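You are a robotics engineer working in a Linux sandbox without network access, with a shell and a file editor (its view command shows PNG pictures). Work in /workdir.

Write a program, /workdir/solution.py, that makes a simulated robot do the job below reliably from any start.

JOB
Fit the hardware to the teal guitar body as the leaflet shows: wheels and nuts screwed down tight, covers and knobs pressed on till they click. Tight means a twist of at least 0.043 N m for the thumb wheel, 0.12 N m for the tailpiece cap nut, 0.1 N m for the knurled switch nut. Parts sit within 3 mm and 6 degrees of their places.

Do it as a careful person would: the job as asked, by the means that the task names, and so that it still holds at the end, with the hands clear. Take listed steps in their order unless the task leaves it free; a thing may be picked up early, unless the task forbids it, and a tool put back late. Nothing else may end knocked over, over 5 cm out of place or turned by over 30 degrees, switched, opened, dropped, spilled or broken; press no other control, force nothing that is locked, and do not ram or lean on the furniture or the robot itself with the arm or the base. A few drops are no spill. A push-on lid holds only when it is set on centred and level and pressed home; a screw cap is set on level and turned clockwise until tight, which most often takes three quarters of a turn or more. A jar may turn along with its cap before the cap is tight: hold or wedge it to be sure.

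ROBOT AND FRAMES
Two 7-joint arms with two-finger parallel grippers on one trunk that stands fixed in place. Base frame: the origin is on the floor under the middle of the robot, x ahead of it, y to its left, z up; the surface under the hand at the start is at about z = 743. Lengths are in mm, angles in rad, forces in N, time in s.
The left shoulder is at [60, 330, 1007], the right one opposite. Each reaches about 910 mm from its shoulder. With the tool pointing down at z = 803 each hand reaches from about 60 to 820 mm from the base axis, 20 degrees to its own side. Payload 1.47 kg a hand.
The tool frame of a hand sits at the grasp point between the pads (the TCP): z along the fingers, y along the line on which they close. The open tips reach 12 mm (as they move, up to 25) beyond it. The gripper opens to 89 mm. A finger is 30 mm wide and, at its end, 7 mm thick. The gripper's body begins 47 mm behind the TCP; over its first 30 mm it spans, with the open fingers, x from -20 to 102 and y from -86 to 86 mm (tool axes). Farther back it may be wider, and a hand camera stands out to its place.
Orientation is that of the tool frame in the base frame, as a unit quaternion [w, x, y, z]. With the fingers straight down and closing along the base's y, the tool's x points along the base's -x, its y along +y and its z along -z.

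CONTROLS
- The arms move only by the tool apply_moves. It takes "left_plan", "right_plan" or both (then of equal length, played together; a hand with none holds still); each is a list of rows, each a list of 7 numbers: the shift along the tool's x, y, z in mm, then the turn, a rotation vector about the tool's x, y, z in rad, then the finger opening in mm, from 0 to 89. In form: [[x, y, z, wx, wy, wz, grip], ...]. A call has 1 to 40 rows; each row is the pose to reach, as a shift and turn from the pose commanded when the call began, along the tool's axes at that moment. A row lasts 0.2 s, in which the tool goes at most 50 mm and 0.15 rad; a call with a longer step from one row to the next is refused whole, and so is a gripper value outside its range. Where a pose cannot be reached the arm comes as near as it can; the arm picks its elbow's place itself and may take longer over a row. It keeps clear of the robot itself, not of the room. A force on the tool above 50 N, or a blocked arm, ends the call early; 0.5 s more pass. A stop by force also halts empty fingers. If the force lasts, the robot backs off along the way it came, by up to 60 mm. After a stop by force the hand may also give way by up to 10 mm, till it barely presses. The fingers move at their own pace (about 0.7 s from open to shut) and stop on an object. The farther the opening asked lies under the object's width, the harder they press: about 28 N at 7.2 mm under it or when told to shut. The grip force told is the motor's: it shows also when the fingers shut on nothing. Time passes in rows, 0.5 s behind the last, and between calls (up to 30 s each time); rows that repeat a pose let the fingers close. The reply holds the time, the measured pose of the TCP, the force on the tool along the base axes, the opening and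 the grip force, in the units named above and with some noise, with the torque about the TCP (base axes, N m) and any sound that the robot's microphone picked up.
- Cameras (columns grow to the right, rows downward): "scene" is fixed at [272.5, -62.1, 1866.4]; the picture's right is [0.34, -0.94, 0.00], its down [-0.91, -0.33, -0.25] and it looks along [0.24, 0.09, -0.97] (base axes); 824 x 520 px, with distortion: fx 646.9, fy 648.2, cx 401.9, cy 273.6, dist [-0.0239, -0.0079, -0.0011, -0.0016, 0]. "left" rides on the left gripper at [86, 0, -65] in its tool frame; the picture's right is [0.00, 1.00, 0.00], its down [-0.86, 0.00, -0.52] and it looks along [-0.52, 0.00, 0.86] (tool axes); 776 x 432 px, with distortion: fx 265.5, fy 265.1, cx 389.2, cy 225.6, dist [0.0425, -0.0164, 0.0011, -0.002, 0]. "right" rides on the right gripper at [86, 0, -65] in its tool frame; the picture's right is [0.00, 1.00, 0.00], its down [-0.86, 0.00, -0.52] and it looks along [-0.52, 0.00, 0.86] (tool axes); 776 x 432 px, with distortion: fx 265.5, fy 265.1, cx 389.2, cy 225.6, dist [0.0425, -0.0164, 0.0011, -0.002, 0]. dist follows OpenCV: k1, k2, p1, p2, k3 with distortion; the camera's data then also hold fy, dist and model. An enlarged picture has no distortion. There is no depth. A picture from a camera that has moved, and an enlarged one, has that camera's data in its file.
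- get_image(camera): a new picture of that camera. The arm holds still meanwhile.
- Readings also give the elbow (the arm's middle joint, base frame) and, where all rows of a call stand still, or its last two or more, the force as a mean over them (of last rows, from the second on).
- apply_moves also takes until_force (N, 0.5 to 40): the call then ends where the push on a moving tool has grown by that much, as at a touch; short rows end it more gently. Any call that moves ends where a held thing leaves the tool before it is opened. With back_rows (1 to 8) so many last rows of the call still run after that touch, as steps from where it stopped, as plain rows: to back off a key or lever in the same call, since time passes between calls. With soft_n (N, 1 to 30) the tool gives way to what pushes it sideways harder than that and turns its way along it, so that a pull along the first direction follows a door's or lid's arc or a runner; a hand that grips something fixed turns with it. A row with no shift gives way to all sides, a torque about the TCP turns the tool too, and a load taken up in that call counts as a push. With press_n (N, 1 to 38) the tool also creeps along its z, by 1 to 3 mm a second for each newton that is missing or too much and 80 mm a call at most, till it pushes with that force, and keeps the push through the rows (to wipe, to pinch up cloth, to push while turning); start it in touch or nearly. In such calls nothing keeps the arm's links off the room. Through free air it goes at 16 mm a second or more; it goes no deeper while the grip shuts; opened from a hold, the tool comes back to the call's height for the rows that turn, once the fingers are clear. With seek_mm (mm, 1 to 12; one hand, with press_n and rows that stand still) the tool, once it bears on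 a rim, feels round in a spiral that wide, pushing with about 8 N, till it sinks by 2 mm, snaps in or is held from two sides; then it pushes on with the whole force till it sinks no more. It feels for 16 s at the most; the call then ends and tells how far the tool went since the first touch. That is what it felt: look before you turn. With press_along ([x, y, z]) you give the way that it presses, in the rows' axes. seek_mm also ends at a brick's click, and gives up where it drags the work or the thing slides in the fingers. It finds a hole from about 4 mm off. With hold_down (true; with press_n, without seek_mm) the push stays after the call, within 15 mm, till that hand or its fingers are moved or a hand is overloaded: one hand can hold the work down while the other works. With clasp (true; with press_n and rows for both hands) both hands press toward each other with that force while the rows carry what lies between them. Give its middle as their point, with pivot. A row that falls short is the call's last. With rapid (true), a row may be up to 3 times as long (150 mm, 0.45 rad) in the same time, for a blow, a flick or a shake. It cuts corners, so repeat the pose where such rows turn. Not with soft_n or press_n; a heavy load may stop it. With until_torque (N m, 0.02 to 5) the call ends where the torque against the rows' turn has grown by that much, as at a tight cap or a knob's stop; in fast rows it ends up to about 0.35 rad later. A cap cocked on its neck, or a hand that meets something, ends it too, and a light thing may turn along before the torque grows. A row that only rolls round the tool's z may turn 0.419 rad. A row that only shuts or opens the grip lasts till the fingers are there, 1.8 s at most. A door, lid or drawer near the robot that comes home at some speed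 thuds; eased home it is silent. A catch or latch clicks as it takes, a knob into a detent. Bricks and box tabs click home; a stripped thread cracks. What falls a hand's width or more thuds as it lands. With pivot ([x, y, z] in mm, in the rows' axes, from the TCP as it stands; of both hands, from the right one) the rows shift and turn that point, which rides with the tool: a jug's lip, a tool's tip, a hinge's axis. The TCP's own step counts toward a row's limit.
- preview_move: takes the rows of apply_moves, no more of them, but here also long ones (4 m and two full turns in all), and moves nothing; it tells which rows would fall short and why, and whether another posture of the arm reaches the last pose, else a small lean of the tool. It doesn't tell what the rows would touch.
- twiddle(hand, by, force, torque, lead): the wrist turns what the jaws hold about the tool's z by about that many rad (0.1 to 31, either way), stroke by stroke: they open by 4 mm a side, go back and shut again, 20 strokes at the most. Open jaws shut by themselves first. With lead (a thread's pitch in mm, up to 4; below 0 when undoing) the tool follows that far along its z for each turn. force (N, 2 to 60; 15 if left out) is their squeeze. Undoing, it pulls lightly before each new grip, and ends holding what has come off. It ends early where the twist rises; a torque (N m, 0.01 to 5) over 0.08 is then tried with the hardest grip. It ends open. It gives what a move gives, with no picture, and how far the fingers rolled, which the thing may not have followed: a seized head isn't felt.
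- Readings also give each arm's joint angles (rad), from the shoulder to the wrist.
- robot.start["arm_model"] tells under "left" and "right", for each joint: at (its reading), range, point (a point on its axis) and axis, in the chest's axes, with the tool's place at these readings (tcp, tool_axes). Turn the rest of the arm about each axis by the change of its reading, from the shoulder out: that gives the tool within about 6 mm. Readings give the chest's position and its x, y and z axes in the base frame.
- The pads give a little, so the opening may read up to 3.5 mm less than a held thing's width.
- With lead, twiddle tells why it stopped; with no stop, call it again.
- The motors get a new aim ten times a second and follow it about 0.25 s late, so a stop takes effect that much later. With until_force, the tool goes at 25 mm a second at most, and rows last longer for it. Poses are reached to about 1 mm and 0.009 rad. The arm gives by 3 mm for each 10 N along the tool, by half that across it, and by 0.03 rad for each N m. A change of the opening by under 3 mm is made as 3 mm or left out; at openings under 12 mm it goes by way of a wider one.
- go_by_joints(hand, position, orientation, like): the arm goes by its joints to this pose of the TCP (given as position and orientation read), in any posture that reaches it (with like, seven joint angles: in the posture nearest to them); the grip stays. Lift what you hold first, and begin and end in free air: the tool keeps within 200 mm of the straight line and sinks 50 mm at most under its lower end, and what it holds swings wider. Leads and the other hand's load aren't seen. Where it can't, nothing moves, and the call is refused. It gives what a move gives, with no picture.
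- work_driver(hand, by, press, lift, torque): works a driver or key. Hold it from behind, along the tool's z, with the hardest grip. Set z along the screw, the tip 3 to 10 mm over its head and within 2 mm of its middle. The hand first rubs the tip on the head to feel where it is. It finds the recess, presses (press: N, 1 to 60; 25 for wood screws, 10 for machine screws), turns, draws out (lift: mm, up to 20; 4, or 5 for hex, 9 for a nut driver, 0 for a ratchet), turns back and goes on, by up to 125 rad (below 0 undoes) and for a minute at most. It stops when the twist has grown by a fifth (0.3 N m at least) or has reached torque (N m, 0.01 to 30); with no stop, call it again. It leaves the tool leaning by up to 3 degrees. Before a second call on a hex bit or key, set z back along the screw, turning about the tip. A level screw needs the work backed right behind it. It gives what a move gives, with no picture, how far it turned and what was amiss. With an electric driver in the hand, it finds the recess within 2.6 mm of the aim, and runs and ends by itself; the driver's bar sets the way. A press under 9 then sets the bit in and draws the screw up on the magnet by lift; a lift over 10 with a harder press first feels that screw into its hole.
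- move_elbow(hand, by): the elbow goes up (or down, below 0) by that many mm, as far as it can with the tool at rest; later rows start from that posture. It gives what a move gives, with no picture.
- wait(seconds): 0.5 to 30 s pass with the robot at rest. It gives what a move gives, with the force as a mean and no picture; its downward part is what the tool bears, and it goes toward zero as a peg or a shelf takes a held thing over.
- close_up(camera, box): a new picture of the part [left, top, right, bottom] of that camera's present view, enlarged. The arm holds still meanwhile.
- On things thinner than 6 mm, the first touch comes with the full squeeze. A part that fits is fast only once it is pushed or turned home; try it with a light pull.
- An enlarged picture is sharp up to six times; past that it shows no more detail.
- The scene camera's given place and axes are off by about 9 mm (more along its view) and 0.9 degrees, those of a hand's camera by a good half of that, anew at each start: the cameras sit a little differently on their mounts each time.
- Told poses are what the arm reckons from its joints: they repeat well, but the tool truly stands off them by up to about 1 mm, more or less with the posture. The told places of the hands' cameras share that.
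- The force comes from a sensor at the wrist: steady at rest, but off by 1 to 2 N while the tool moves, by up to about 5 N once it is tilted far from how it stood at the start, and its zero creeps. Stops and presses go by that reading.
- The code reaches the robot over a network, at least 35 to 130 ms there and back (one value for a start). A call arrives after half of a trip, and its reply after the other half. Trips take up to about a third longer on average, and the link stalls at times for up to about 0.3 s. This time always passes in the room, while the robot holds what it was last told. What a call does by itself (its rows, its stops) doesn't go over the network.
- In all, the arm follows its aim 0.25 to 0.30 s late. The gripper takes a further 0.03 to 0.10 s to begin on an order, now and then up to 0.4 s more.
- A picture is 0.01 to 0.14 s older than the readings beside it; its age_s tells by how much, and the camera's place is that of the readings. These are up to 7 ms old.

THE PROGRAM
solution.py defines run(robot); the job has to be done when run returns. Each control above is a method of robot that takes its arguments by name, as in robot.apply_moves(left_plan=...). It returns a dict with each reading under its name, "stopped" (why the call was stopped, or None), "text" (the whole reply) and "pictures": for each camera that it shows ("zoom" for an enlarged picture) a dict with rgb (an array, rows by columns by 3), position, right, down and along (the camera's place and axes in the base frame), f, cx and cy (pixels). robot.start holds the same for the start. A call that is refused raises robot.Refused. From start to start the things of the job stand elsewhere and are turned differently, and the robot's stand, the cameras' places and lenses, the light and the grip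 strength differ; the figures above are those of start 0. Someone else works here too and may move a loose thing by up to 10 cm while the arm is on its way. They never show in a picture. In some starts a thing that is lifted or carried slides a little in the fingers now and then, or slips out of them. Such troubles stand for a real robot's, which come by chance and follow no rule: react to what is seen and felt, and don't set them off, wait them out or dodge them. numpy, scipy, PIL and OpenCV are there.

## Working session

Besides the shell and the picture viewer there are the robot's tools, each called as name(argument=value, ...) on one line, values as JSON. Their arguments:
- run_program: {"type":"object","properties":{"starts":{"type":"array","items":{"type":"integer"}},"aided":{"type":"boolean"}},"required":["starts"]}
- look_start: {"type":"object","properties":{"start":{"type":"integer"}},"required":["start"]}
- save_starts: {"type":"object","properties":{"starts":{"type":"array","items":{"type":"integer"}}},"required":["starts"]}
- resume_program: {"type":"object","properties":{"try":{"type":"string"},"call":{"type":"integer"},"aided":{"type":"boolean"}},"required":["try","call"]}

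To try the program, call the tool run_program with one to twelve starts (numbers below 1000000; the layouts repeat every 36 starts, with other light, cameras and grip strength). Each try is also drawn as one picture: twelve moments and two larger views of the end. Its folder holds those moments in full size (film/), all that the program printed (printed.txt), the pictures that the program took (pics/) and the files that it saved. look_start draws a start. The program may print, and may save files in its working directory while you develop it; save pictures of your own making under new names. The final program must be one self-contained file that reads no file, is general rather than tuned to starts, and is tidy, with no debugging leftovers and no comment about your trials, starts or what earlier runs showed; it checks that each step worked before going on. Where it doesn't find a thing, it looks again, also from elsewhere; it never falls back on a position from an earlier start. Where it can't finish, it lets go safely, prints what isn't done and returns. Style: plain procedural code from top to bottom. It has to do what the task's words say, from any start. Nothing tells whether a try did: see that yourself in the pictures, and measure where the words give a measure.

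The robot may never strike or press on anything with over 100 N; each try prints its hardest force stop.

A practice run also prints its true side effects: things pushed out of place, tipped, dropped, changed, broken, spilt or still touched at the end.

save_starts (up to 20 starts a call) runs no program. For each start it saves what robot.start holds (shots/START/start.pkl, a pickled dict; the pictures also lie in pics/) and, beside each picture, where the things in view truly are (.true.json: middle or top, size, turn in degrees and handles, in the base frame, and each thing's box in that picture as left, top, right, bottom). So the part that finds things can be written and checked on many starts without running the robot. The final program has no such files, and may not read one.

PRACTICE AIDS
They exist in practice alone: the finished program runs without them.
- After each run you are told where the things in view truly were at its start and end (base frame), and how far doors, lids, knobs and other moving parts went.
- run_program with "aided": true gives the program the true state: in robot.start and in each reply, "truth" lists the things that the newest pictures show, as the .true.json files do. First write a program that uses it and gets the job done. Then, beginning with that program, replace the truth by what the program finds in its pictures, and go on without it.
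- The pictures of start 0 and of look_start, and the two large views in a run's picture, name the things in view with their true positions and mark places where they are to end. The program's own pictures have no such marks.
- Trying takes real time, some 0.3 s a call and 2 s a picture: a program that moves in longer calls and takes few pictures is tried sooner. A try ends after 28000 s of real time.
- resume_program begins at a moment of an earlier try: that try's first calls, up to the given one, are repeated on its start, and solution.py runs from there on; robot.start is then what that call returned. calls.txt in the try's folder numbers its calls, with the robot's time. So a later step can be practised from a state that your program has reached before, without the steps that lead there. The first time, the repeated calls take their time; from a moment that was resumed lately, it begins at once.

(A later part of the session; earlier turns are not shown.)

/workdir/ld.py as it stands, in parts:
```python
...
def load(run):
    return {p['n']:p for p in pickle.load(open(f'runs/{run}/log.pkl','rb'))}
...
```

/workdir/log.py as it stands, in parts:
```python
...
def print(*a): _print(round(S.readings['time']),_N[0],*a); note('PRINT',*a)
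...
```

run_program(starts=[20,21,22,23,24,25,26,27,28,29,30,31])

```text
start 20: the program ran to its end; ended at 1633 s after 749 calls; force stops 0; side effects: none; picture: runs/041_start20/film.png
truly, at the start (base frame, mm): saddle bridge middle [588.0, 394.0, 746.0], turned -119.0 degrees; tailpiece middle [565.0, 258.0, 746.0], turned -3.0 degrees; switch ring middle [471.0, 287.0, 756.0], turned -90.0 degrees; soapbar pickup middle [336.0, -342.0, 751.0], turned 4.0 degrees; soapbar pickup middle [508.0, -350.0, 751.0], turned 61.0 degrees; knurled switch nut middle [471.0, 237.0, 756.0], turned -90.0 degrees; soapbar cover middle [743.0, 352.0, 747.0], turned -58.0 degrees; thumb wheel middle [295.0, 269.0, 743.0], turned -113.0 degrees; tailpiece cap nut middle [609.0, 246.0, 747.0], turned -156.0 degrees; soapbar cover middle [703.0, -291.0, 747.0], turned 151.0 degrees; thumb wheel middle [521.0, 229.0, 743.0], turned 69.0 degrees; tailpiece cap nut middle [350.0, 355.0, 747.0], turned -145.0 degrees; gold knob middle [245.0, 34.0, 747.0], turned -126.0 degrees; black knob middle [248.0, -67.0, 747.0], turned -7.0 degrees; gold knob middle [376.0, 403.0, 747.0], turned -62.0 degrees; black knob middle [341.0, 245.0, 747.0], turned 40.0 degrees
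truly, at the end (base frame, mm): saddle bridge middle [439.0, -17.0, 799.0], turned -90.0 degrees; tailpiece middle [440.0, 34.0, 794.0], turned -90.0 degrees; switch ring middle [521.0, -164.0, 786.0], turned -144.0 degrees; soapbar pickup middle [440.0, -161.0, 786.0], turned 90.0 degrees; soapbar pickup middle [440.0, -70.0, 786.0], turned 90.0 degrees; knurled switch nut middle [521.0, -164.0, 790.0], turned -150.0 degrees; soapbar cover middle [440.0, -161.0, 793.0], turned -90.0 degrees; thumb wheel middle [403.0, -17.0, 789.0], turned -143.0 degrees; tailpiece cap nut middle [399.0, 35.0, 800.0], turned 164.0 degrees; soapbar cover middle [440.0, -70.0, 793.0], turned 90.0 degrees; thumb wheel middle [477.0, -17.0, 789.0], turned 11.0 degrees; tailpiece cap nut middle [481.0, 35.0, 800.0], turned 160.0 degrees; gold knob middle [333.0, 78.0, 794.0], turned -91.0 degrees; black knob middle [368.0, 116.0, 794.0], turned -7.0 degrees; gold knob middle [335.0, -20.0, 794.0], turned -124.0 degrees; black knob middle [322.0, 29.0, 794.0], turned 85.0 degrees
the left hand was stopped on its way: stopped in row 14 (left hand): the held thing left the tool; the commanded pose is now the measured one
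the thumb wheel has slipped out of the fingers
All the hardware is fitted.

start 21: the program ran to its end; ended at 1724 s after 836 calls; force stops 0; side effects: none; picture: runs/041_start21/film.png
truly, at the start (base frame, mm): saddle bridge middle [515.0, 389.0, 746.0], turned -24.0 degrees; tailpiece middle [693.0, 263.0, 746.0], turned -1.0 degrees; switch ring middle [571.0, 287.0, 756.0], turned -90.0 degrees; soapbar pickup middle [431.0, -326.0, 751.0], turned -92.0 degrees; soapbar pickup middle [532.0, -346.0, 751.0], turned -157.0 degrees; knurled switch nut middle [571.0, 237.0, 756.0], turned -90.0 degrees; soapbar cover middle [911.0, 222.0, 747.0], turned -103.0 degrees; thumb wheel middle [343.0, 75.0, 743.0], turned 161.0 degrees; tailpiece cap nut middle [447.0, 357.0, 747.0], turned -84.0 degrees; soapbar cover middle [673.0, -344.0, 747.0], turned -138.0 degrees; thumb wheel middle [645.0, 223.0, 743.0], turned -70.0 degrees; tailpiece cap nut middle [797.0, 220.0, 747.0], turned -98.0 degrees; gold knob middle [714.0, 354.0, 747.0], turned -60.0 degrees; black knob middle [652.0, 318.0, 747.0], turned 179.0 degrees; gold knob middle [581.0, 362.0, 747.0], turned -155.0 degrees; black knob middle [400.0, 222.0, 747.0], turned -100.0 degrees
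truly, at the end (base frame, mm): saddle bridge middle [540.0, -17.0, 799.0], turned -90.0 degrees; tailpiece middle [541.0, 35.0, 794.0], turned -90.0 degrees; switch ring middle [622.0, -164.0, 786.0], turned -124.0 degrees; soapbar pickup middle [540.0, -70.0, 786.0], turned -90.0 degrees; soapbar pickup middle [540.0, -160.0, 786.0], turned -90.0 degrees; knurled switch nut middle [622.0, -164.0, 790.0], turned -105.0 degrees; soapbar cover middle [911.0, 222.0, 747.0], turned -103.0 degrees; thumb wheel middle [503.0, -17.0, 789.0], turned -171.0 degrees; tailpiece cap nut middle [581.0, 35.0, 800.0], turned -127.0 degrees; soapbar cover middle [540.0, -70.0, 793.0], turned -90.0 degrees; thumb wheel middle [577.0, -17.0, 789.0], turned -93.0 degrees; tailpiece cap nut middle [499.0, 35.0, 800.0], turned -126.0 degrees; gold knob middle [714.0, 354.0, 747.0], turned -60.0 degrees; black knob middle [652.0, 318.0, 747.0], turned 179.0 degrees; gold knob middle [581.0, 362.0, 747.0], turned -155.0 degrees; black knob middle [400.0, 222.0, 747.0], turned -100.0 degrees
the thumb wheel is not where it was
a cover is missing
a cover is missing
Stopped: the cover is not to be found. Not fitted: cover, black knob, gold knob, black knob, gold knob.

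start 22: the program ran to its end; ended at 601 s after 314 calls; force stops 0; side effects: none; picture: runs/041_start22/film.png
truly, at the start (base frame, mm): saddle bridge middle [457.0, 455.0, 746.0], turned -54.0 degrees; tailpiece middle [872.0, 265.0, 746.0], turned -12.0 degrees; switch ring middle [521.0, 287.0, 756.0], turned -90.0 degrees; soapbar pickup middle [400.0, -338.0, 751.0], turned -70.0 degrees; soapbar pickup middle [531.0, -348.0, 751.0], turned -85.0 degrees; knurled switch nut middle [521.0, 237.0, 756.0], turned -90.0 degrees; soapbar cover middle [623.0, 332.0, 747.0], turned -156.0 degrees; thumb wheel middle [663.0, 259.0, 743.0], turned -176.0 degrees; tailpiece cap nut middle [681.0, 323.0, 747.0], turned -175.0 degrees; soapbar cover middle [786.0, -321.0, 747.0], turned -100.0 degrees; thumb wheel middle [348.0, 250.0, 743.0], turned -128.0 degrees; tailpiece cap nut middle [453.0, 197.0, 747.0], turned -10.0 degrees; gold knob middle [528.0, 385.0, 747.0], turned -135.0 degrees; black knob middle [293.0, 149.0, 747.0], turned 50.0 degrees; gold knob middle [611.0, 240.0, 747.0], turned -30.0 degrees; black knob middle [361.0, 347.0, 747.0], turned -93.0 degrees
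truly, at the end (base frame, mm): saddle bridge middle [490.0, -17.0, 799.0], turned -90.0 degrees; tailpiece middle [872.0, 265.0, 746.0], turned -12.0 degrees; switch ring middle [521.0, 287.0, 756.0], turned -90.0 degrees; soapbar pickup middle [400.0, -338.0, 751.0], turned -70.0 degrees; soapbar pickup middle [531.0, -348.0, 751.0], turned -85.0 degrees; knurled switch nut middle [521.0, 237.0, 756.0], turned -90.0 degrees; soapbar cover middle [623.0, 332.0, 747.0], turned -156.0 degrees; thumb wheel middle [527.0, -17.0, 789.0], turned 142.0 degrees; tailpiece cap nut middle [681.0, 323.0, 747.0], turned -175.0 degrees; soapbar cover middle [786.0, -321.0, 747.0], turned -100.0 degrees; thumb wheel middle [453.0, -17.0, 789.0], turned -143.0 degrees; tailpiece cap nut middle [453.0, 197.0, 747.0], turned -10.0 degrees; gold knob middle [528.0, 385.0, 747.0], turned -135.0 degrees; black knob middle [293.0, 149.0, 747.0], turned 50.0 degrees; gold knob middle [611.0, 240.0, 747.0], turned -30.0 degrees; black knob middle [361.0, 347.0, 747.0], turned -93.0 degrees
no hand can get at the tailpiece
no hand can get at the tailpiece
no hand can get at the tailpiece
no hand can get at the tailpiece
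no hand can get at the tailpiece
no hand can get at the tailpiece
no hand can get at the tailpiece
no hand can get at the tailpiece
no hand can get at the tailpiece
no hand can get at the tailpiece
no hand can get at the tailpiece
no hand can get at the tailpiece
no hand can get at the tailpiece
no hand can get at the tailpiece
no hand can get at the tailpiece
no hand can get at the tailpiece
Stopped: the tailpiece could not be fitted. Not fitted: tailpiece, cap nut, cap nut, switch ring, switch nut, pickup, pickup, cover, cover, black knob, gold knob, black knob, gold knob.

start 23: the program ran to its end; ended at 1483 s after 647 calls; force stops 0; side effects: none; picture: runs/041_start23/film.png
truly, at the start (base frame, mm): saddle bridge middle [633.0, -38.0, 746.0], turned 171.0 degrees; tailpiece middle [580.0, 301.0, 746.0], turned 93.0 degrees; switch ring middle [497.0, 241.0, 756.0], turned -81.0 degrees; soapbar pickup middle [296.0, -384.0, 751.0], turned 1.0 degrees; soapbar pickup middle [449.0, -381.0, 751.0], turned -13.0 degrees; knurled switch nut middle [505.0, 191.0, 756.0], turned -81.0 degrees; soapbar cover middle [743.0, 129.0, 747.0], turned 0.0 degrees; thumb wheel middle [245.0, 14.0, 743.0], turned -34.0 degrees; tailpiece cap nut middle [348.0, 176.0, 747.0], turned 174.0 degrees; soapbar cover middle [577.0, -388.0, 747.0], turned -92.0 degrees; thumb wheel middle [289.0, 231.0, 743.0], turned 21.0 degrees; tailpiece cap nut middle [358.0, 235.0, 747.0], turned 117.0 degrees; gold knob middle [262.0, 187.0, 747.0], turned -79.0 degrees; black knob middle [471.0, 344.0, 747.0], turned -70.0 degrees; gold knob middle [654.0, 207.0, 747.0], turned 87.0 degrees; black knob middle [287.0, 296.0, 747.0], turned -168.0 degrees
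truly, at the end (base frame, mm): saddle bridge middle [439.0, -67.0, 799.0], turned 90.0 degrees; tailpiece middle [440.0, -15.0, 794.0], turned 90.0 degrees; switch ring middle [520.0, -215.0, 786.0], turned -110.0 degrees; soapbar pickup middle [439.0, -211.0, 786.0], turned -90.0 degrees; soapbar pickup middle [439.0, -120.0, 786.0], turned -90.0 degrees; knurled switch nut middle [520.0, -215.0, 790.0], turned -120.0 degrees; soapbar cover middle [439.0, -211.0, 793.0], turned -90.0 degrees; thumb wheel middle [402.0, -67.0, 789.0], turned -2.0 degrees; tailpiece cap nut middle [398.0, -15.0, 800.0], turned 145.0 degrees; soapbar cover middle [439.0, -120.0, 793.0], turned -90.0 degrees; thumb wheel middle [476.0, -67.0, 789.0], turned -24.0 degrees; tailpiece cap nut middle [480.0, -15.0, 800.0], turned 75.0 degrees; gold knob middle [332.0, 28.0, 794.0], turned -94.0 degrees; black knob middle [321.0, -21.0, 794.0], turned -134.0 degrees; gold knob middle [334.0, -70.0, 794.0], turned 41.0 degrees; black knob middle [367.0, 66.0, 794.0], turned 162.0 degrees
All the hardware is fitted.

start 24: the program ran to its end; ended at 1865 s after 880 calls; force stops 0; side effects: none; picture: runs/041_start24/film.png
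truly, at the start (base frame, mm): saddle bridge middle [883.0, 306.0, 746.0], turned 57.0 degrees; tailpiece middle [682.0, 314.0, 746.0], turned 7.0 degrees; switch ring middle [623.0, 349.0, 756.0], turned -90.0 degrees; soapbar pickup middle [417.0, -297.0, 751.0], turned 86.0 degrees; soapbar pickup middle [590.0, -280.0, 751.0], turned 1.0 degrees; knurled switch nut middle [622.0, 299.0, 756.0], turned -90.0 degrees; soapbar cover middle [752.0, 347.0, 747.0], turned 20.0 degrees; thumb wheel middle [522.0, 479.0, 743.0], turned 30.0 degrees; tailpiece cap nut middle [466.0, 265.0, 747.0], turned 119.0 degrees; soapbar cover middle [692.0, -287.0, 747.0], turned -113.0 degrees; thumb wheel middle [788.0, 232.0, 743.0], turned -164.0 degrees; tailpiece cap nut middle [525.0, 296.0, 755.0], turned 69.0 degrees; gold knob middle [395.0, 419.0, 747.0], turned -95.0 degrees; black knob middle [505.0, 432.0, 747.0], turned -135.0 degrees; gold knob middle [344.0, 135.0, 747.0], turned 76.0 degrees; black knob middle [376.0, 364.0, 747.0], turned -29.0 degrees
truly, at the end (base frame, mm): saddle bridge middle [541.0, 33.0, 799.0], turned 90.0 degrees; tailpiece middle [541.0, 85.0, 794.0], turned -90.0 degrees; switch ring middle [622.0, -115.0, 786.0], turned -133.0 degrees; soapbar pickup middle [540.0, -20.0, 786.0], turned 90.0 degrees; soapbar pickup middle [540.0, -111.0, 786.0], turned -90.0 degrees; knurled switch nut middle [622.0, -114.0, 790.0], turned -115.0 degrees; soapbar cover middle [540.0, -111.0, 793.0], turned -90.0 degrees; thumb wheel middle [503.0, 33.0, 789.0], turned -35.0 degrees; tailpiece cap nut middle [581.0, 85.0, 800.0], turned 92.0 degrees; soapbar cover middle [540.0, -20.0, 793.0], turned -90.0 degrees; thumb wheel middle [577.0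, 33.0, 789.0], turned 70.0 degrees; tailpiece cap nut middle [499.0, 85.0, 800.0], turned 56.0 degrees; gold knob middle [435.0, 30.0, 794.0], turned -92.0 degrees; black knob middle [422.0, 79.0, 794.0], turned -179.0 degrees; gold knob middle [433.0, 128.0, 794.0], turned 93.0 degrees; black knob middle [468.0, 166.0, 794.0], turned -61.0 degrees
the left hand has no free way
the left hand has no free way
the left hand was stopped on its way: stopped in row 12 (left hand): the held thing left the tool; the commanded pose is now the measured one
the gold knob has slipped out of the fingers
All the hardware is fitted.

start 25: the program ran to its end; ended at 1601 s after 755 calls; force stops 0; side effects: none; picture: runs/041_start25/film.png
truly, at the start (base frame, mm): saddle bridge middle [621.0, 207.0, 746.0], turned -15.0 degrees; tailpiece middle [735.0, 217.0, 746.0], turned -121.0 degrees; switch ring middle [553.0, 235.0, 756.0], turned -87.0 degrees; soapbar pickup middle [370.0, -382.0, 751.0], turned 8.0 degrees; soapbar pickup middle [456.0, -370.0, 751.0], turned -68.0 degrees; knurled switch nut middle [555.0, 185.0, 756.0], turned -87.0 degrees; soapbar cover middle [719.0, 347.0, 747.0], turned -64.0 degrees; thumb wheel middle [731.0, 26.0, 743.0], turned 88.0 degrees; tailpiece cap nut middle [361.0, 145.0, 747.0], turned 174.0 degrees; soapbar cover middle [684.0, -386.0, 747.0], turned -113.0 degrees; thumb wheel middle [422.0, 359.0, 743.0], turned -111.0 degrees; tailpiece cap nut middle [763.0, 131.0, 747.0], turned 129.0 degrees; gold knob middle [501.0, 352.0, 747.0], turned -162.0 degrees; black knob middle [431.0, 302.0, 747.0], turned -125.0 degrees; gold knob middle [568.0, 311.0, 747.0], turned 121.0 degrees; black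 knob middle [363.0, 207.0, 747.0], turned 153.0 degrees
truly, at the end (base frame, mm): saddle bridge middle [540.0, -68.0, 799.0], turned -90.0 degrees; tailpiece middle [540.0, -15.0, 794.0], turned -90.0 degrees; switch ring middle [622.0, -215.0, 786.0], turned -117.0 degrees; soapbar pickup middle [540.0, -121.0, 786.0], turned 90.0 degrees; soapbar pickup middle [540.0, -210.0, 786.0], turned -90.0 degrees; knurled switch nut middle [622.0, -214.0, 790.0], turned -124.0 degrees; soapbar cover middle [540.0, -121.0, 793.0], turned -90.0 degrees; thumb wheel middle [577.0, -67.0, 789.0], turned 73.0 degrees; tailpiece cap nut middle [499.0, -15.0, 800.0], turned 127.0 degrees; soapbar cover middle [540.0, -210.0, 793.0], turned -90.0 degrees; thumb wheel middle [503.0, -67.0, 789.0], turned -124.0 degrees; tailpiece cap nut middle [581.0, -15.0, 800.0], turned 72.0 degrees; gold knob middle [435.0, -70.0, 794.0], turned 135.0 degrees; black knob middle [468.0, 66.0, 794.0], turned -162.0 degrees; gold knob middle [433.0, 28.0, 794.0], turned 91.0 degrees; black knob middle [422.0, -21.0, 794.0], turned 139.0 degrees
the thumb wheel is not where it was
All the hardware is fitted.

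start 26: the program ran to its end; ended at 1736 s after 835 calls; force stops 0; side effects: none; picture: runs/041_start26/film.png
truly, at the start (base frame, mm): saddle bridge middle [686.0, 116.0, 746.0], turned 3.0 degrees; tailpiece middle [808.0, 265.0, 746.0], turned -61.0 degrees; switch ring middle [545.0, 234.0, 756.0], turned -91.0 degrees; soapbar pickup middle [330.0, -371.0, 751.0], turned 62.0 degrees; soapbar pickup middle [539.0, -383.0, 751.0], turned 8.0 degrees; knurled switch nut middle [544.0, 184.0, 756.0], turned -91.0 degrees; soapbar cover middle [630.0, 239.0, 747.0], turned -84.0 degrees; thumb wheel middle [317.0, 175.0, 743.0], turned -40.0 degrees; tailpiece cap nut middle [360.0, 194.0, 747.0], turned 62.0 degrees; soapbar cover middle [812.0, -293.0, 747.0], turned 65.0 degrees; thumb wheel middle [439.0, 339.0, 743.0], turned 10.0 degrees; tailpiece cap nut middle [579.0, 325.0, 747.0], turned 39.0 degrees; gold knob middle [341.0, 277.0, 747.0], turned 29.0 degrees; black knob middle [406.0, 249.0, 747.0], turned 91.0 degrees; gold knob middle [688.0, 333.0, 747.0], turned 162.0 degrees; black knob middle [293.0, 38.0, 747.0], turned -50.0 degrees
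truly, at the end (base frame, mm): saddle bridge middle [490.0, -68.0, 799.0], turned -90.0 degrees; tailpiece middle [490.0, -16.0, 794.0], turned -90.0 degrees; switch ring middle [572.0, -214.0, 786.0], turned -135.0 degrees; soapbar pickup middle [490.0, -211.0, 786.0], turned 90.0 degrees; soapbar pickup middle [490.0, -121.0, 786.0], turned 90.0 degrees; knurled switch nut middle [572.0, -214.0, 790.0], turned -131.0 degrees; soapbar cover middle [490.0, -211.0, 793.0], turned -90.0 degrees; thumb wheel middle [453.0, -67.0, 789.0], turned -82.0 degrees; tailpiece cap nut middle [531.0, -15.0, 800.0], turned 18.0 degrees; soapbar cover middle [490.0, -121.0, 793.0], turned 90.0 degrees; thumb wheel middle [527.0, -67.0, 789.0], turned -36.0 degrees; tailpiece cap nut middle [449.0, -15.0, 800.0], turned -21.0 degrees; gold knob middle [385.0, -70.0, 794.0], turned 14.0 degrees; black knob middle [418.0, 66.0, 794.0], turned 75.0 degrees; gold knob middle [383.0, 28.0, 794.0], turned 112.0 degrees; black knob middle [372.0, -21.0, 794.0], turned -32.0 degrees
the right hand was stopped on its way: stopped in row 15 (right hand): the held thing left the tool; the commanded pose is now the measured one
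the thumb wheel has slipped out of the fingers
no hand can get at the tailpiece
the right hand does not get where it should
All the hardware is fitted.

start 27: the program ran to its end; ended at 1503 s after 688 calls; force stops 0; side effects: none; picture: runs/041_start27/film.png
truly, at the start (base frame, mm): saddle bridge middle [542.0, 309.0, 746.0], turned 3.0 degrees; tailpiece middle [619.0, 305.0, 746.0], turned -159.0 degrees; switch ring middle [466.0, 292.0, 756.0], turned -89.0 degrees; soapbar pickup middle [303.0, -345.0, 751.0], turned -93.0 degrees; soapbar pickup middle [446.0, -336.0, 751.0], turned -30.0 degrees; knurled switch nut middle [467.0, 242.0, 756.0], turned -89.0 degrees; soapbar cover middle [722.0, 331.0, 747.0], turned -14.0 degrees; thumb wheel middle [361.0, 430.0, 743.0], turned 85.0 degrees; tailpiece cap nut middle [412.0, 422.0, 747.0], turned -123.0 degrees; soapbar cover middle [677.0, -310.0, 747.0], turned -14.0 degrees; thumb wheel middle [269.0, 238.0, 743.0], turned -132.0 degrees; tailpiece cap nut middle [772.0, 237.0, 747.0], turned -141.0 degrees; gold knob middle [303.0, 285.0, 747.0], turned 179.0 degrees; black knob middle [243.0, 110.0, 747.0], turned 162.0 degrees; gold knob middle [330.0, 233.0, 747.0], turned -53.0 degrees; black knob middle [337.0, 369.0, 747.0], turned -179.0 degrees
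truly, at the end (base frame, mm): saddle bridge middle [440.0, -17.0, 799.0], turned -90.0 degrees; tailpiece middle [440.0, 34.0, 794.0], turned -91.0 degrees; switch ring middle [521.0, -164.0, 786.0], turned -135.0 degrees; soapbar pickup middle [440.0, -71.0, 786.0], turned -90.0 degrees; soapbar pickup middle [440.0, -160.0, 786.0], turned -90.0 degrees; knurled switch nut middle [521.0, -165.0, 790.0], turned -152.0 degrees; soapbar cover middle [440.0, -71.0, 793.0], turned -90.0 degrees; thumb wheel middle [403.0, -17.0, 789.0], turned 7.0 degrees; tailpiece cap nut middle [399.0, 35.0, 800.0], turned 166.0 degrees; soapbar cover middle [440.0, -160.0, 793.0], turned 90.0 degrees; thumb wheel middle [477.0, -18.0, 789.0], turned -170.0 degrees; tailpiece cap nut middle [481.0, 34.0, 800.0], turned 82.0 degrees; gold knob middle [335.0, -20.0, 794.0], turned 151.0 degrees; black knob middle [322.0, 29.0, 794.0], turned 143.0 degrees; gold knob middle [333.0, 78.0, 794.0], turned -53.0 degrees; black knob middle [368.0, 116.0, 794.0], turned 137.0 degrees
All the hardware is fitted.

start 28: the program ran to its end; ended at 1499 s after 712 calls; force stops 0; side effects: none; picture: runs/041_start28/film.png
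truly, at the start (base frame, mm): saddle bridge middle [773.0, 194.0, 746.0], turned 108.0 degrees; tailpiece middle [628.0, 259.0, 746.0], turned -6.0 degrees; switch ring middle [513.0, 295.0, 756.0], turned -88.0 degrees; soapbar pickup middle [336.0, -345.0, 751.0], turned -176.0 degrees; soapbar pickup middle [389.0, -346.0, 751.0], turned -175.0 degrees; knurled switch nut middle [515.0, 245.0, 756.0], turned -88.0 degrees; soapbar cover middle [689.0, 273.0, 747.0], turned 4.0 degrees; thumb wheel middle [293.0, 37.0, 743.0], turned -154.0 degrees; tailpiece cap nut middle [620.0, 357.0, 747.0], turned 29.0 degrees; soapbar cover middle [651.0, -338.0, 747.0], turned -80.0 degrees; thumb wheel middle [693.0, 174.0, 743.0], turned 147.0 degrees; tailpiece cap nut middle [370.0, 283.0, 747.0], turned 118.0 degrees; gold knob middle [329.0, 240.0, 747.0], turned -118.0 degrees; black knob middle [312.0, 313.0, 747.0], turned -2.0 degrees; gold knob middle [661.0, 380.0, 747.0], turned 101.0 degrees; black knob middle [576.0, 242.0, 747.0], turned 50.0 degrees
truly, at the end (base frame, mm): saddle bridge middle [491.0, -17.0, 799.0], turned 90.0 degrees; tailpiece middle [491.0, 35.0, 794.0], turned -91.0 degrees; switch ring middle [572.0, -165.0, 786.0], turned -120.0 degrees; soapbar pickup middle [491.0, -69.0, 786.0], turned -90.0 degrees; soapbar pickup middle [490.0, -160.0, 786.0], turned -90.0 degrees; knurled switch nut middle [572.0, -164.0, 790.0], turned -111.0 degrees; soapbar cover middle [490.0, -160.0, 793.0], turned -90.0 degrees; thumb wheel middle [527.0, -17.0, 789.0], turned -138.0 degrees; tailpiece cap nut middle [449.0, 35.0, 800.0], turned -30.0 degrees; soapbar cover middle [491.0, -69.0, 793.0], turned -90.0 degrees; thumb wheel middle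 [453.0, -17.0, 789.0], turned 118.0 degrees; tailpiece cap nut middle [531.0, 35.0, 800.0], turned 91.0 degrees; gold knob middle [383.0, 78.0, 794.0], turned -133.0 degrees; black knob middle [372.0, 29.0, 794.0], turned -30.0 degrees; gold knob middle [385.0, -20.0, 794.0], turned 41.0 degrees; black knob middle [418.0, 116.0, 794.0], turned 16.0 degrees
All the hardware is fitted.

start 29: the program ran to its end; ended at 1662 s after 771 calls; force stops 0; side effects: none; picture: runs/041_start29/film.png
truly, at the start (base frame, mm): saddle bridge middle [568.0, 243.0, 746.0], turned 17.0 degrees; tailpiece middle [625.0, 254.0, 746.0], turned -12.0 degrees; switch ring middle [500.0, 234.0, 756.0], turned -95.0 degrees; soapbar pickup middle [373.0, -394.0, 751.0], turned 75.0 degrees; soapbar pickup middle [486.0, -378.0, 751.0], turned 128.0 degrees; knurled switch nut middle [496.0, 184.0, 756.0], turned -95.0 degrees; soapbar cover middle [780.0, 221.0, 747.0], turned -21.0 degrees; thumb wheel middle [513.0, 336.0, 743.0], turned 26.0 degrees; tailpiece cap nut middle [632.0, 175.0, 747.0], turned 132.0 degrees; soapbar cover middle [642.0, -379.0, 747.0], turned 62.0 degrees; thumb wheel middle [366.0, 254.0, 743.0], turned 47.0 degrees; tailpiece cap nut middle [404.0, 336.0, 747.0], turned -164.0 degrees; gold knob middle [318.0, 218.0, 747.0], turned 94.0 degrees; black knob middle [353.0, 315.0, 747.0], turned -139.0 degrees; gold knob middle [296.0, -5.0, 747.0], turned 101.0 degrees; black knob middle [316.0, 164.0, 747.0], turned -151.0 degrees
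truly, at the end (base frame, mm): saddle bridge middle [489.0, -67.0, 799.0], turned -90.0 degrees; tailpiece middle [490.0, -16.0, 794.0], turned -90.0 degrees; switch ring middle [571.0, -214.0, 786.0], turned -81.0 degrees; soapbar pickup middle [490.0, -210.0, 786.0], turned 90.0 degrees; soapbar pickup middle [490.0, -120.0, 786.0], turned 90.0 degrees; knurled switch nut middle [571.0, -214.0, 790.0], turned -133.0 degrees; soapbar cover middle [490.0, -210.0, 793.0], turned -90.0 degrees; thumb wheel middle [453.0, -67.0, 789.0], turned -19.0 degrees; tailpiece cap nut middle [531.0, -15.0, 800.0], turned 87.0 degrees; soapbar cover middle [490.0, -120.0, 793.0], turned 90.0 degrees; thumb wheel middle [527.0, -67.0, 789.0], turned 16.0 degrees; tailpiece cap nut middle [449.0, -15.0, 800.0], turned 137.0 degrees; gold knob middle [383.0, 28.0, 794.0], turned 77.0 degrees; black knob middle [418.0, 66.0, 794.0], turned -154.0 degrees; gold knob middle [385.0, -70.0, 794.0], turned 130.0 degrees; black knob middle [372.0, -21.0, 794.0], turned -166.0 degrees
the saddle bridge is not where it was
the right hand was stopped on its way: stopped in row 6 (right hand): the held thing left the tool; the commanded pose is now the measured one
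the pickup has slipped out of the fingers
All the hardware is fitted.

start 30: the program ran to its end; ended at 1599 s after 701 calls; force stops 0; side effects: none; picture: runs/041_start30/film.png
truly, at the start (base frame, mm): saddle bridge middle [812.0, 186.0, 746.0], turned 79.0 degrees; tailpiece middle [608.0, 260.0, 746.0], turned 174.0 degrees; switch ring middle [521.0, 237.0, 756.0], turned -90.0 degrees; soapbar pickup middle [340.0, -371.0, 751.0], turned -89.0 degrees; soapbar pickup middle [497.0, -396.0, 751.0], turned -50.0 degrees; knurled switch nut middle [521.0, 187.0, 756.0], turned -90.0 degrees; soapbar cover middle [780.0, 278.0, 747.0], turned 28.0 degrees; thumb wheel middle [297.0, 34.0, 743.0], turned 53.0 degrees; tailpiece cap nut middle [495.0, 306.0, 747.0], turned 179.0 degrees; soapbar cover middle [602.0, -386.0, 747.0], turned -80.0 degrees; thumb wheel middle [437.0, 346.0, 743.0], turned 162.0 degrees; tailpiece cap nut middle [310.0, 285.0, 747.0], turned -38.0 degrees; gold knob middle [559.0, 317.0, 747.0], turned -25.0 degrees; black knob middle [497.0, 350.0, 747.0], turned -56.0 degrees; gold knob middle [393.0, 266.0, 747.0], turned -5.0 degrees; black knob middle [340.0, 211.0, 747.0], turned -117.0 degrees
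truly, at the end (base frame, mm): saddle bridge middle [490.0, -67.0, 799.0], turned 90.0 degrees; tailpiece middle [490.0, -15.0, 794.0], turned 90.0 degrees; switch ring middle [572.0, -214.0, 786.0], turned -120.0 degrees; soapbar pickup middle [490.0, -120.0, 786.0], turned -90.0 degrees; soapbar pickup middle [490.0, -210.0, 786.0], turned -90.0 degrees; knurled switch nut middle [572.0, -214.0, 790.0], turned -127.0 degrees; soapbar cover middle [490.0, -210.0, 793.0], turned 90.0 degrees; thumb wheel middle [527.0, -67.0, 789.0], turned 85.0 degrees; tailpiece cap nut middle [531.0, -15.0, 800.0], turned 91.0 degrees; soapbar cover middle [490.0, -120.0, 793.0], turned -90.0 degrees; thumb wheel middle [453.0, -67.0, 789.0], turned 117.0 degrees; tailpiece cap nut middle [449.0, -15.0, 800.0], turned -80.0 degrees; gold knob middle [383.0, 28.0, 794.0], turned -48.0 degrees; black knob middle [372.0, -21.0, 794.0], turned -114.0 degrees; gold knob middle [385.0, -70.0, 794.0], turned 25.0 degrees; black knob middle [418.0, 66.0, 794.0], turned -127.0 degrees
All the hardware is fitted.

start 31: the program ran to its end; ended at 1675 s after 795 calls; force stops 1, the hardest at 50 N; side effects: none; picture: runs/041_start31/film.png
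truly, at the start (base frame, mm): saddle bridge middle [582.0, 314.0, 746.0], turned 3.0 degrees; tailpiece middle [541.0, 470.0, 746.0], turned 176.0 degrees; switch ring middle [517.0, 337.0, 756.0], turned -94.0 degrees; soapbar pickup middle [360.0, -298.0, 751.0], turned -82.0 degrees; soapbar pickup middle [512.0, -271.0, 751.0], turned -93.0 degrees; knurled switch nut middle [514.0, 287.0, 756.0], turned -94.0 degrees; soapbar cover middle [824.0, 310.0, 747.0], turned -167.0 degrees; thumb wheel middle [652.0, 407.0, 743.0], turned -95.0 degrees; tailpiece cap nut middle [624.0, 263.0, 747.0], turned 85.0 degrees; soapbar cover middle [618.0, -282.0, 747.0], turned -153.0 degrees; thumb wheel middle [716.0, 278.0, 743.0], turned -1.0 degrees; tailpiece cap nut middle [378.0, 378.0, 747.0], turned 5.0 degrees; gold knob middle [430.0, 449.0, 747.0], turned 159.0 degrees; black knob middle [493.0, 420.0, 747.0], turned 56.0 degrees; gold knob middle [335.0, 449.0, 747.0], turned -134.0 degrees; black knob middle [631.0, 340.0, 747.0], turned -4.0 degrees
truly, at the end (base frame, mm): saddle bridge middle [490.0, 33.0, 799.0], turned -90.0 degrees; tailpiece middle [491.0, 85.0, 794.0], turned -90.0 degrees; switch ring middle [572.0, -114.0, 786.0], turned -110.0 degrees; soapbar pickup middle [491.0, -20.0, 786.0], turned -90.0 degrees; soapbar pickup middle [490.0, -110.0, 786.0], turned -90.0 degrees; knurled switch nut middle [572.0, -114.0, 790.0], turned -136.0 degrees; soapbar cover middle [491.0, -20.0, 793.0], turned 90.0 degrees; thumb wheel middle [453.0, 33.0, 789.0], turned -133.0 degrees; tailpiece cap nut middle [531.0, 85.0, 800.0], turned 56.0 degrees; soapbar cover middle [490.0, -110.0, 793.0], turned -90.0 degrees; thumb wheel middle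 [527.0, 33.0, 789.0], turned -36.0 degrees; tailpiece cap nut middle [449.0, 85.0, 800.0], turned -52.0 degrees; gold knob middle [383.0, 128.0, 794.0], turned 100.0 degrees; black knob middle [372.0, 79.0, 794.0], turned 11.0 degrees; gold knob middle [385.0, 30.0, 794.0], turned 165.0 degrees; black knob middle [418.0, 166.0, 794.0], turned -31.0 degrees
the fingers shut to 27.6 mm, which is not the cover
All the hardware is fitted.
```

View /workdir/runs/041_start21/film.png

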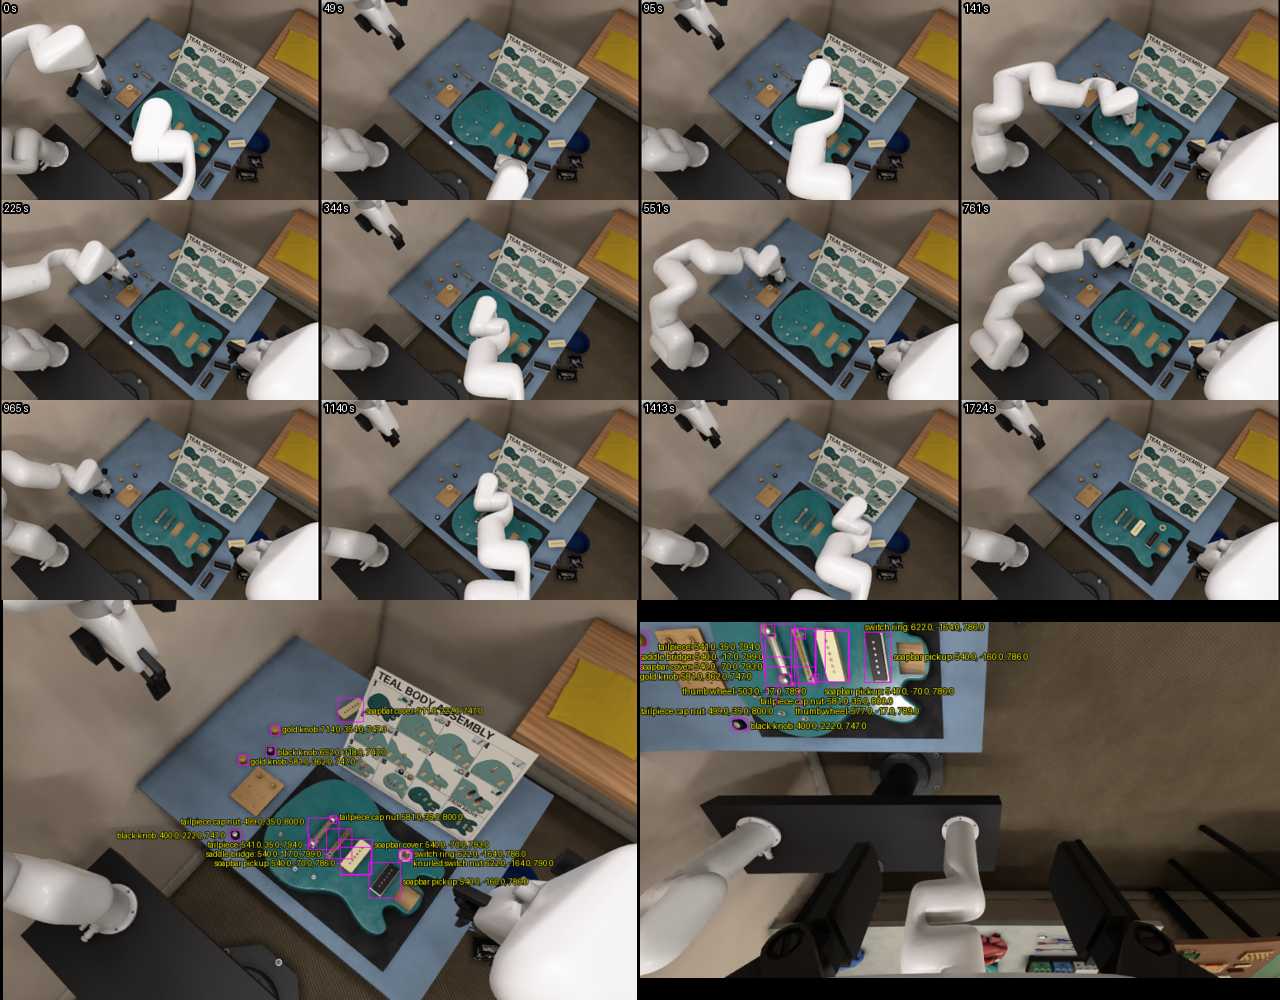

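```bash
cd /workdir; ls runs/041_start31 | head; grep -n -i "stop" runs/041_start31/calls.txt | head -20; head -5 runs/041_start31/calls.txt | cut -c1-400
```

```text
calls.txt
film
film.png
pics
printed.txt
solution.py
1 1.5 s apply_moves
2 5.5 s go_by_joints
3 9.4 s apply_moves
4 14.1 s apply_moves
5 14.2 s close_up
```

```bash
cd /workdir
ls shots; cat log.py; cat e27.py; cat ld.py; python - <<'EOF'
import json,glob,numpy as np
f=sorted(glob.glob('shots/0/pics/*scene*.true.json'))
print(f)
d=json.load(open(f[0]))
print(json.dumps(d)[:900])
EOF
```

```text
0
1
10
11
12
13
14
15
16
17
18
19
2
3
4
5
6
7
8
9


import pickle as _pk, time as _tm, inspect as _ins, sys as _sys
LOG=[]; _N=[0]; _TR=[None]; _F=open('trace.txt','w')
def fmt(T): return f"{np.round(T[:3,3],2).tolist()} {np.round(turn_of(T),3).tolist()}"
_print=print
def note(*a): _print(*a,file=_F,flush=True)
def _where():
    f=_sys._getframe(2); out=[]
    while f and len(out)<4:
        if f.f_code.co_name not in('run','_run','_w','fit_part','resume','go','look','play','move','<module>','_run_code','_run_module_as_main'): out.append(f.f_code.co_name)
        f=f.f_back
    return '<'.join(out)
_call=call
def call(control,**a):
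    try: r=_call(control,**a)
    except Exception as e: note('REFUSED',control,e); raise
    _N[0]+=1; w=_where()
    if r.get('truth') is not None: _TR[0]=r['truth']
    for k,p in (r.get('pictures') or {}).items():
        if control=='close_up' and 'survey' in w and not (KEEP_ALL or S.missing): continue
        p=dict(p); p['rgb']=cv2.imencode('.png',p['rgb'])[1]; p['hand']=a.get('camera'); p['tag']=w; p['n']=_N[0]; p['mount']=S.mount[a['camera']].copy() if a.get('camera') in S.mount else None
        p['r']={k:v for k,v in S.readings.items() if k not in('pictures','text','arm_model','truth')}; p['truth']=r.get('truth'); p['S']=_pk.dumps(_state()); LOG.append(p)
    h=a.get('hand') or a.get('camera') or ('left' if 'left_plan' in a else 'right')
    if control in('get_image','close_up'):
        if not (control=='close_up' and 'survey' in w): note(_N[0],control,h,w)
    else:
        extra=' | '.join(l for l in r['text'].split('\n') if not l.startswith(('left','right','chest','time','hardest','stops so')))
        note(_N[0],r['time'],control[:7],h[0],w,r[h+'_position'],'F',r[h+'_wrist_force'],'M',r[h+'_wrist_torque'],'w',r[h+'_grip_width'],'hd',round(yaw_of(S.tool[h]),2),'j3/7',r[h+'_joint angles'][2],r[h+'_joint angles'][6],'gap',round(wall_gap(*arm_at('left',joint_angles('left'))[:2])),extra.replace('the force on the tool changed by as much as was asked; the commanded pose now lies on the row\'s line, as far along as the tool got','TOUCH'))
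    return r
KEEP_ALL=False
def _state():
    d={k:v for k,v in S.__dict__.items() if k not in('robot','readings','lens')}
    d['lens']={h:Bag(f=v.f,centre=v.centre,size=v.size) for h,v in S.lens.items()}
    d['readings']={k:v for k,v in S.readings.items() if k not in('pictures','text','arm_model','truth')}
    return d
def checkpoint(tag):
    note('CHECKPOINT',tag,_N[0]); _pk.dump(_state(),open(f'state_{_N[0]}.pkl','wb'))
def restore(robot,path,n):
    S.__dict__.update(_pk.load(open(f'/workdir/{path}/state_{n}.pkl','rb'))); S.robot=robot; _N[0]=n; S.__dict__.setdefault('missing',None); S.__dict__.setdefault('searched_in_vain',False); S.__dict__.setdefault('clearest',{})
def dump(): _pk.dump(LOG,open('log.pkl','wb'))
def _trace(name,after):
    f=globals()[name]
    def _w(*a,**k):
        r=f(*a,**k); note('   >',name,after(r,*a,**k)); return r
    globals()[name]=_w
_ag=agreement; _SH=[0]
def agreement(*a,**k):
    r=_ag(*a,**k); _SH.append(r[0]); return r
_look=look
def look(*a,**k):
    _SH[:]=[0]; return _look(*a,**k)
_trace('see_again',lambda r,h,p,rad:f'{p.kind} change {r:.2f} clear {p.clearness:.2f} {fmt(p.pose)}')
_trace('see_body',lambda r,h:f'{r} {max(_SH):.2f} {fmt(S.body)}')
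_trace('aim',lambda r,h,st:f'share {max(_SH):.2f} hand {fmt(S.in_hand[h]@FINGERS_DOWN)} body {fmt(S.body)} part-on-body {fmt(inv(S.body)@S.tool[h]@S.in_hand[h])}')
_trace('ease_down',lambda r,h,st:f'{r} {fmt(inv(S.body)@S.tool[h]@S.in_hand[h])}')
_trace('catch_thread',lambda r,h:f'{r}')
_trace('approach',lambda r,p,st:f'{p.kind} {r[0]} cost {r[1].cost:.0f} pitch {r[1].pitch} opening {r[1].opening} {fmt(p.pose)}')
_trace('inspect',lambda r,st:f'{st.kind} share {max(_SH):.2f} {None if r[1] is None else fmt(r[1])} TRUTH '+str([(t['name'][-6:],t['centre'],t.get('yaw'),t.get('tilt'),t.get('foot_top_z')) for t in (_TR[0] or []) if st.kind.split()[-1] in t['name'] and norm(np.array(t['centre'][:2])-apply(S.body,(*st.at,0))[:2])<20]))
_run=run
def print(*a): _print(round(S.readings['time']),_N[0],*a); note('PRINT',*a)
_fit_part=fit_part
def fit_part(step):
    checkpoint(f'{len(S.fitted)} {step.kind}'); _fit_part(step); dump()
def resume(robot,path,n,last=16):
    restore(robot,path,n)
    try:
        for step in STEPS[len(S.fitted):last]: fit_part(step)
    except Stuck as why: print('STUCK',why)
    clear_away()
def run(robot):
    try: (go if 'go' in globals() else _run)(robot)
    except Exception as e:
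        import traceback; note(traceback.format_exc()); _print('CRASH',repr(e)[:150],[(f.name,f.lineno) for f in traceback.extract_tb(e.__traceback__)][-4:])
    finally: dump()


_trace('examine',lambda r,p:f'{p.kind} => {r and (r.kind,round(float(r.clearness),2),fmt(r.pose))}')
def go(robot):
    L={p['n']:p for p in _pk.load(open('/workdir/runs/039_start51/log.pkl','rb'))}
    S.__dict__.update(_pk.loads(L[439]['S'])); S.robot=robot; _N[0]=439
    S.last_seen=new_part('thumb wheel on its side',level((560,308,740)),1); S.searched_in_vain=False
    t0=S.readings['time']; _c=globals()['call']
    def call(control,**a):
        if S.readings['time']>t0+330: raise Stuck('time')
        return _c(control,**a)
    globals()['call']=call
    fit_part(STEPS[1]); print('DONE')
for f in ('p1','p2','p3','p4','p5','p6','p7','p9','dv'): exec(open(f+'.py').read())
def load(run):
    return {p['n']:p for p in pickle.load(open(f'runs/{run}/log.pkl','rb'))}
def get(L,n):
    p=dict(L[n]); S.fallen=set(); S.missing=None; S.__dict__.update(pickle.loads(p['S'])); S.missing=S.missing or (STEPS[len(S.fitted)].kind if S.fallen else None); p['rgb']=cv2.imdecode(p['rgb'],1); h=p['hand']
    if h=='scene': return view_of(p),h
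    return hand_view(h,p,S.tool[h],width(h)),h
def fmt(T): return f"{np.round(T[:3,3],2).tolist()} {np.round(turn_of(T),3).tolist()}"
['shots/0/pics/000_scene.true.json']
{"time_s": 0.0, "things": [{"name": "saddle bridge", "centre": [675.0, 356.0, 746.0], "size": [13.0, 88.0, 12.0], "yaw": -106.0, "tilt": 0, "foot_top_z": [740.0, 752.0], "box": [242, 132, 278, 171]}, {"name": "tailpiece", "centre": [629.0, 266.0, 746.0], "size": [18.0, 102.0, 12.0], "yaw": -143.0, "tilt": 0, "foot_top_z": [740.0, 752.0], "box": [267, 177, 323, 201]}, {"name": "switch ring", "centre": [543.0, 283.0, 756.0], "size": [33.0, 33.0, 2.0], "yaw": -97.0, "tilt": 0, "foot_top_z": [755.0, 757.0], "box": [259, 216, 277, 234]}, {"name": "soapbar pickup", "centre": [354.0, -321.0, 751.0], "size": [35.0, 85.0, 22.0], "yaw": -94.0, "tilt": 0, "foot_top_z": [740.0, 762.0], "box": [536, 433, 569, 470]}, {"name": "soapbar pickup", "centre": [491.0, -335.0, 751.0], "size": [35.0, 85.0, 22.0], "yaw": -102.0, "tilt": 0, "foot_top_z": [740.0, 762.0], "box": [581, 343, 604, 372]}, {"name": "kn
```

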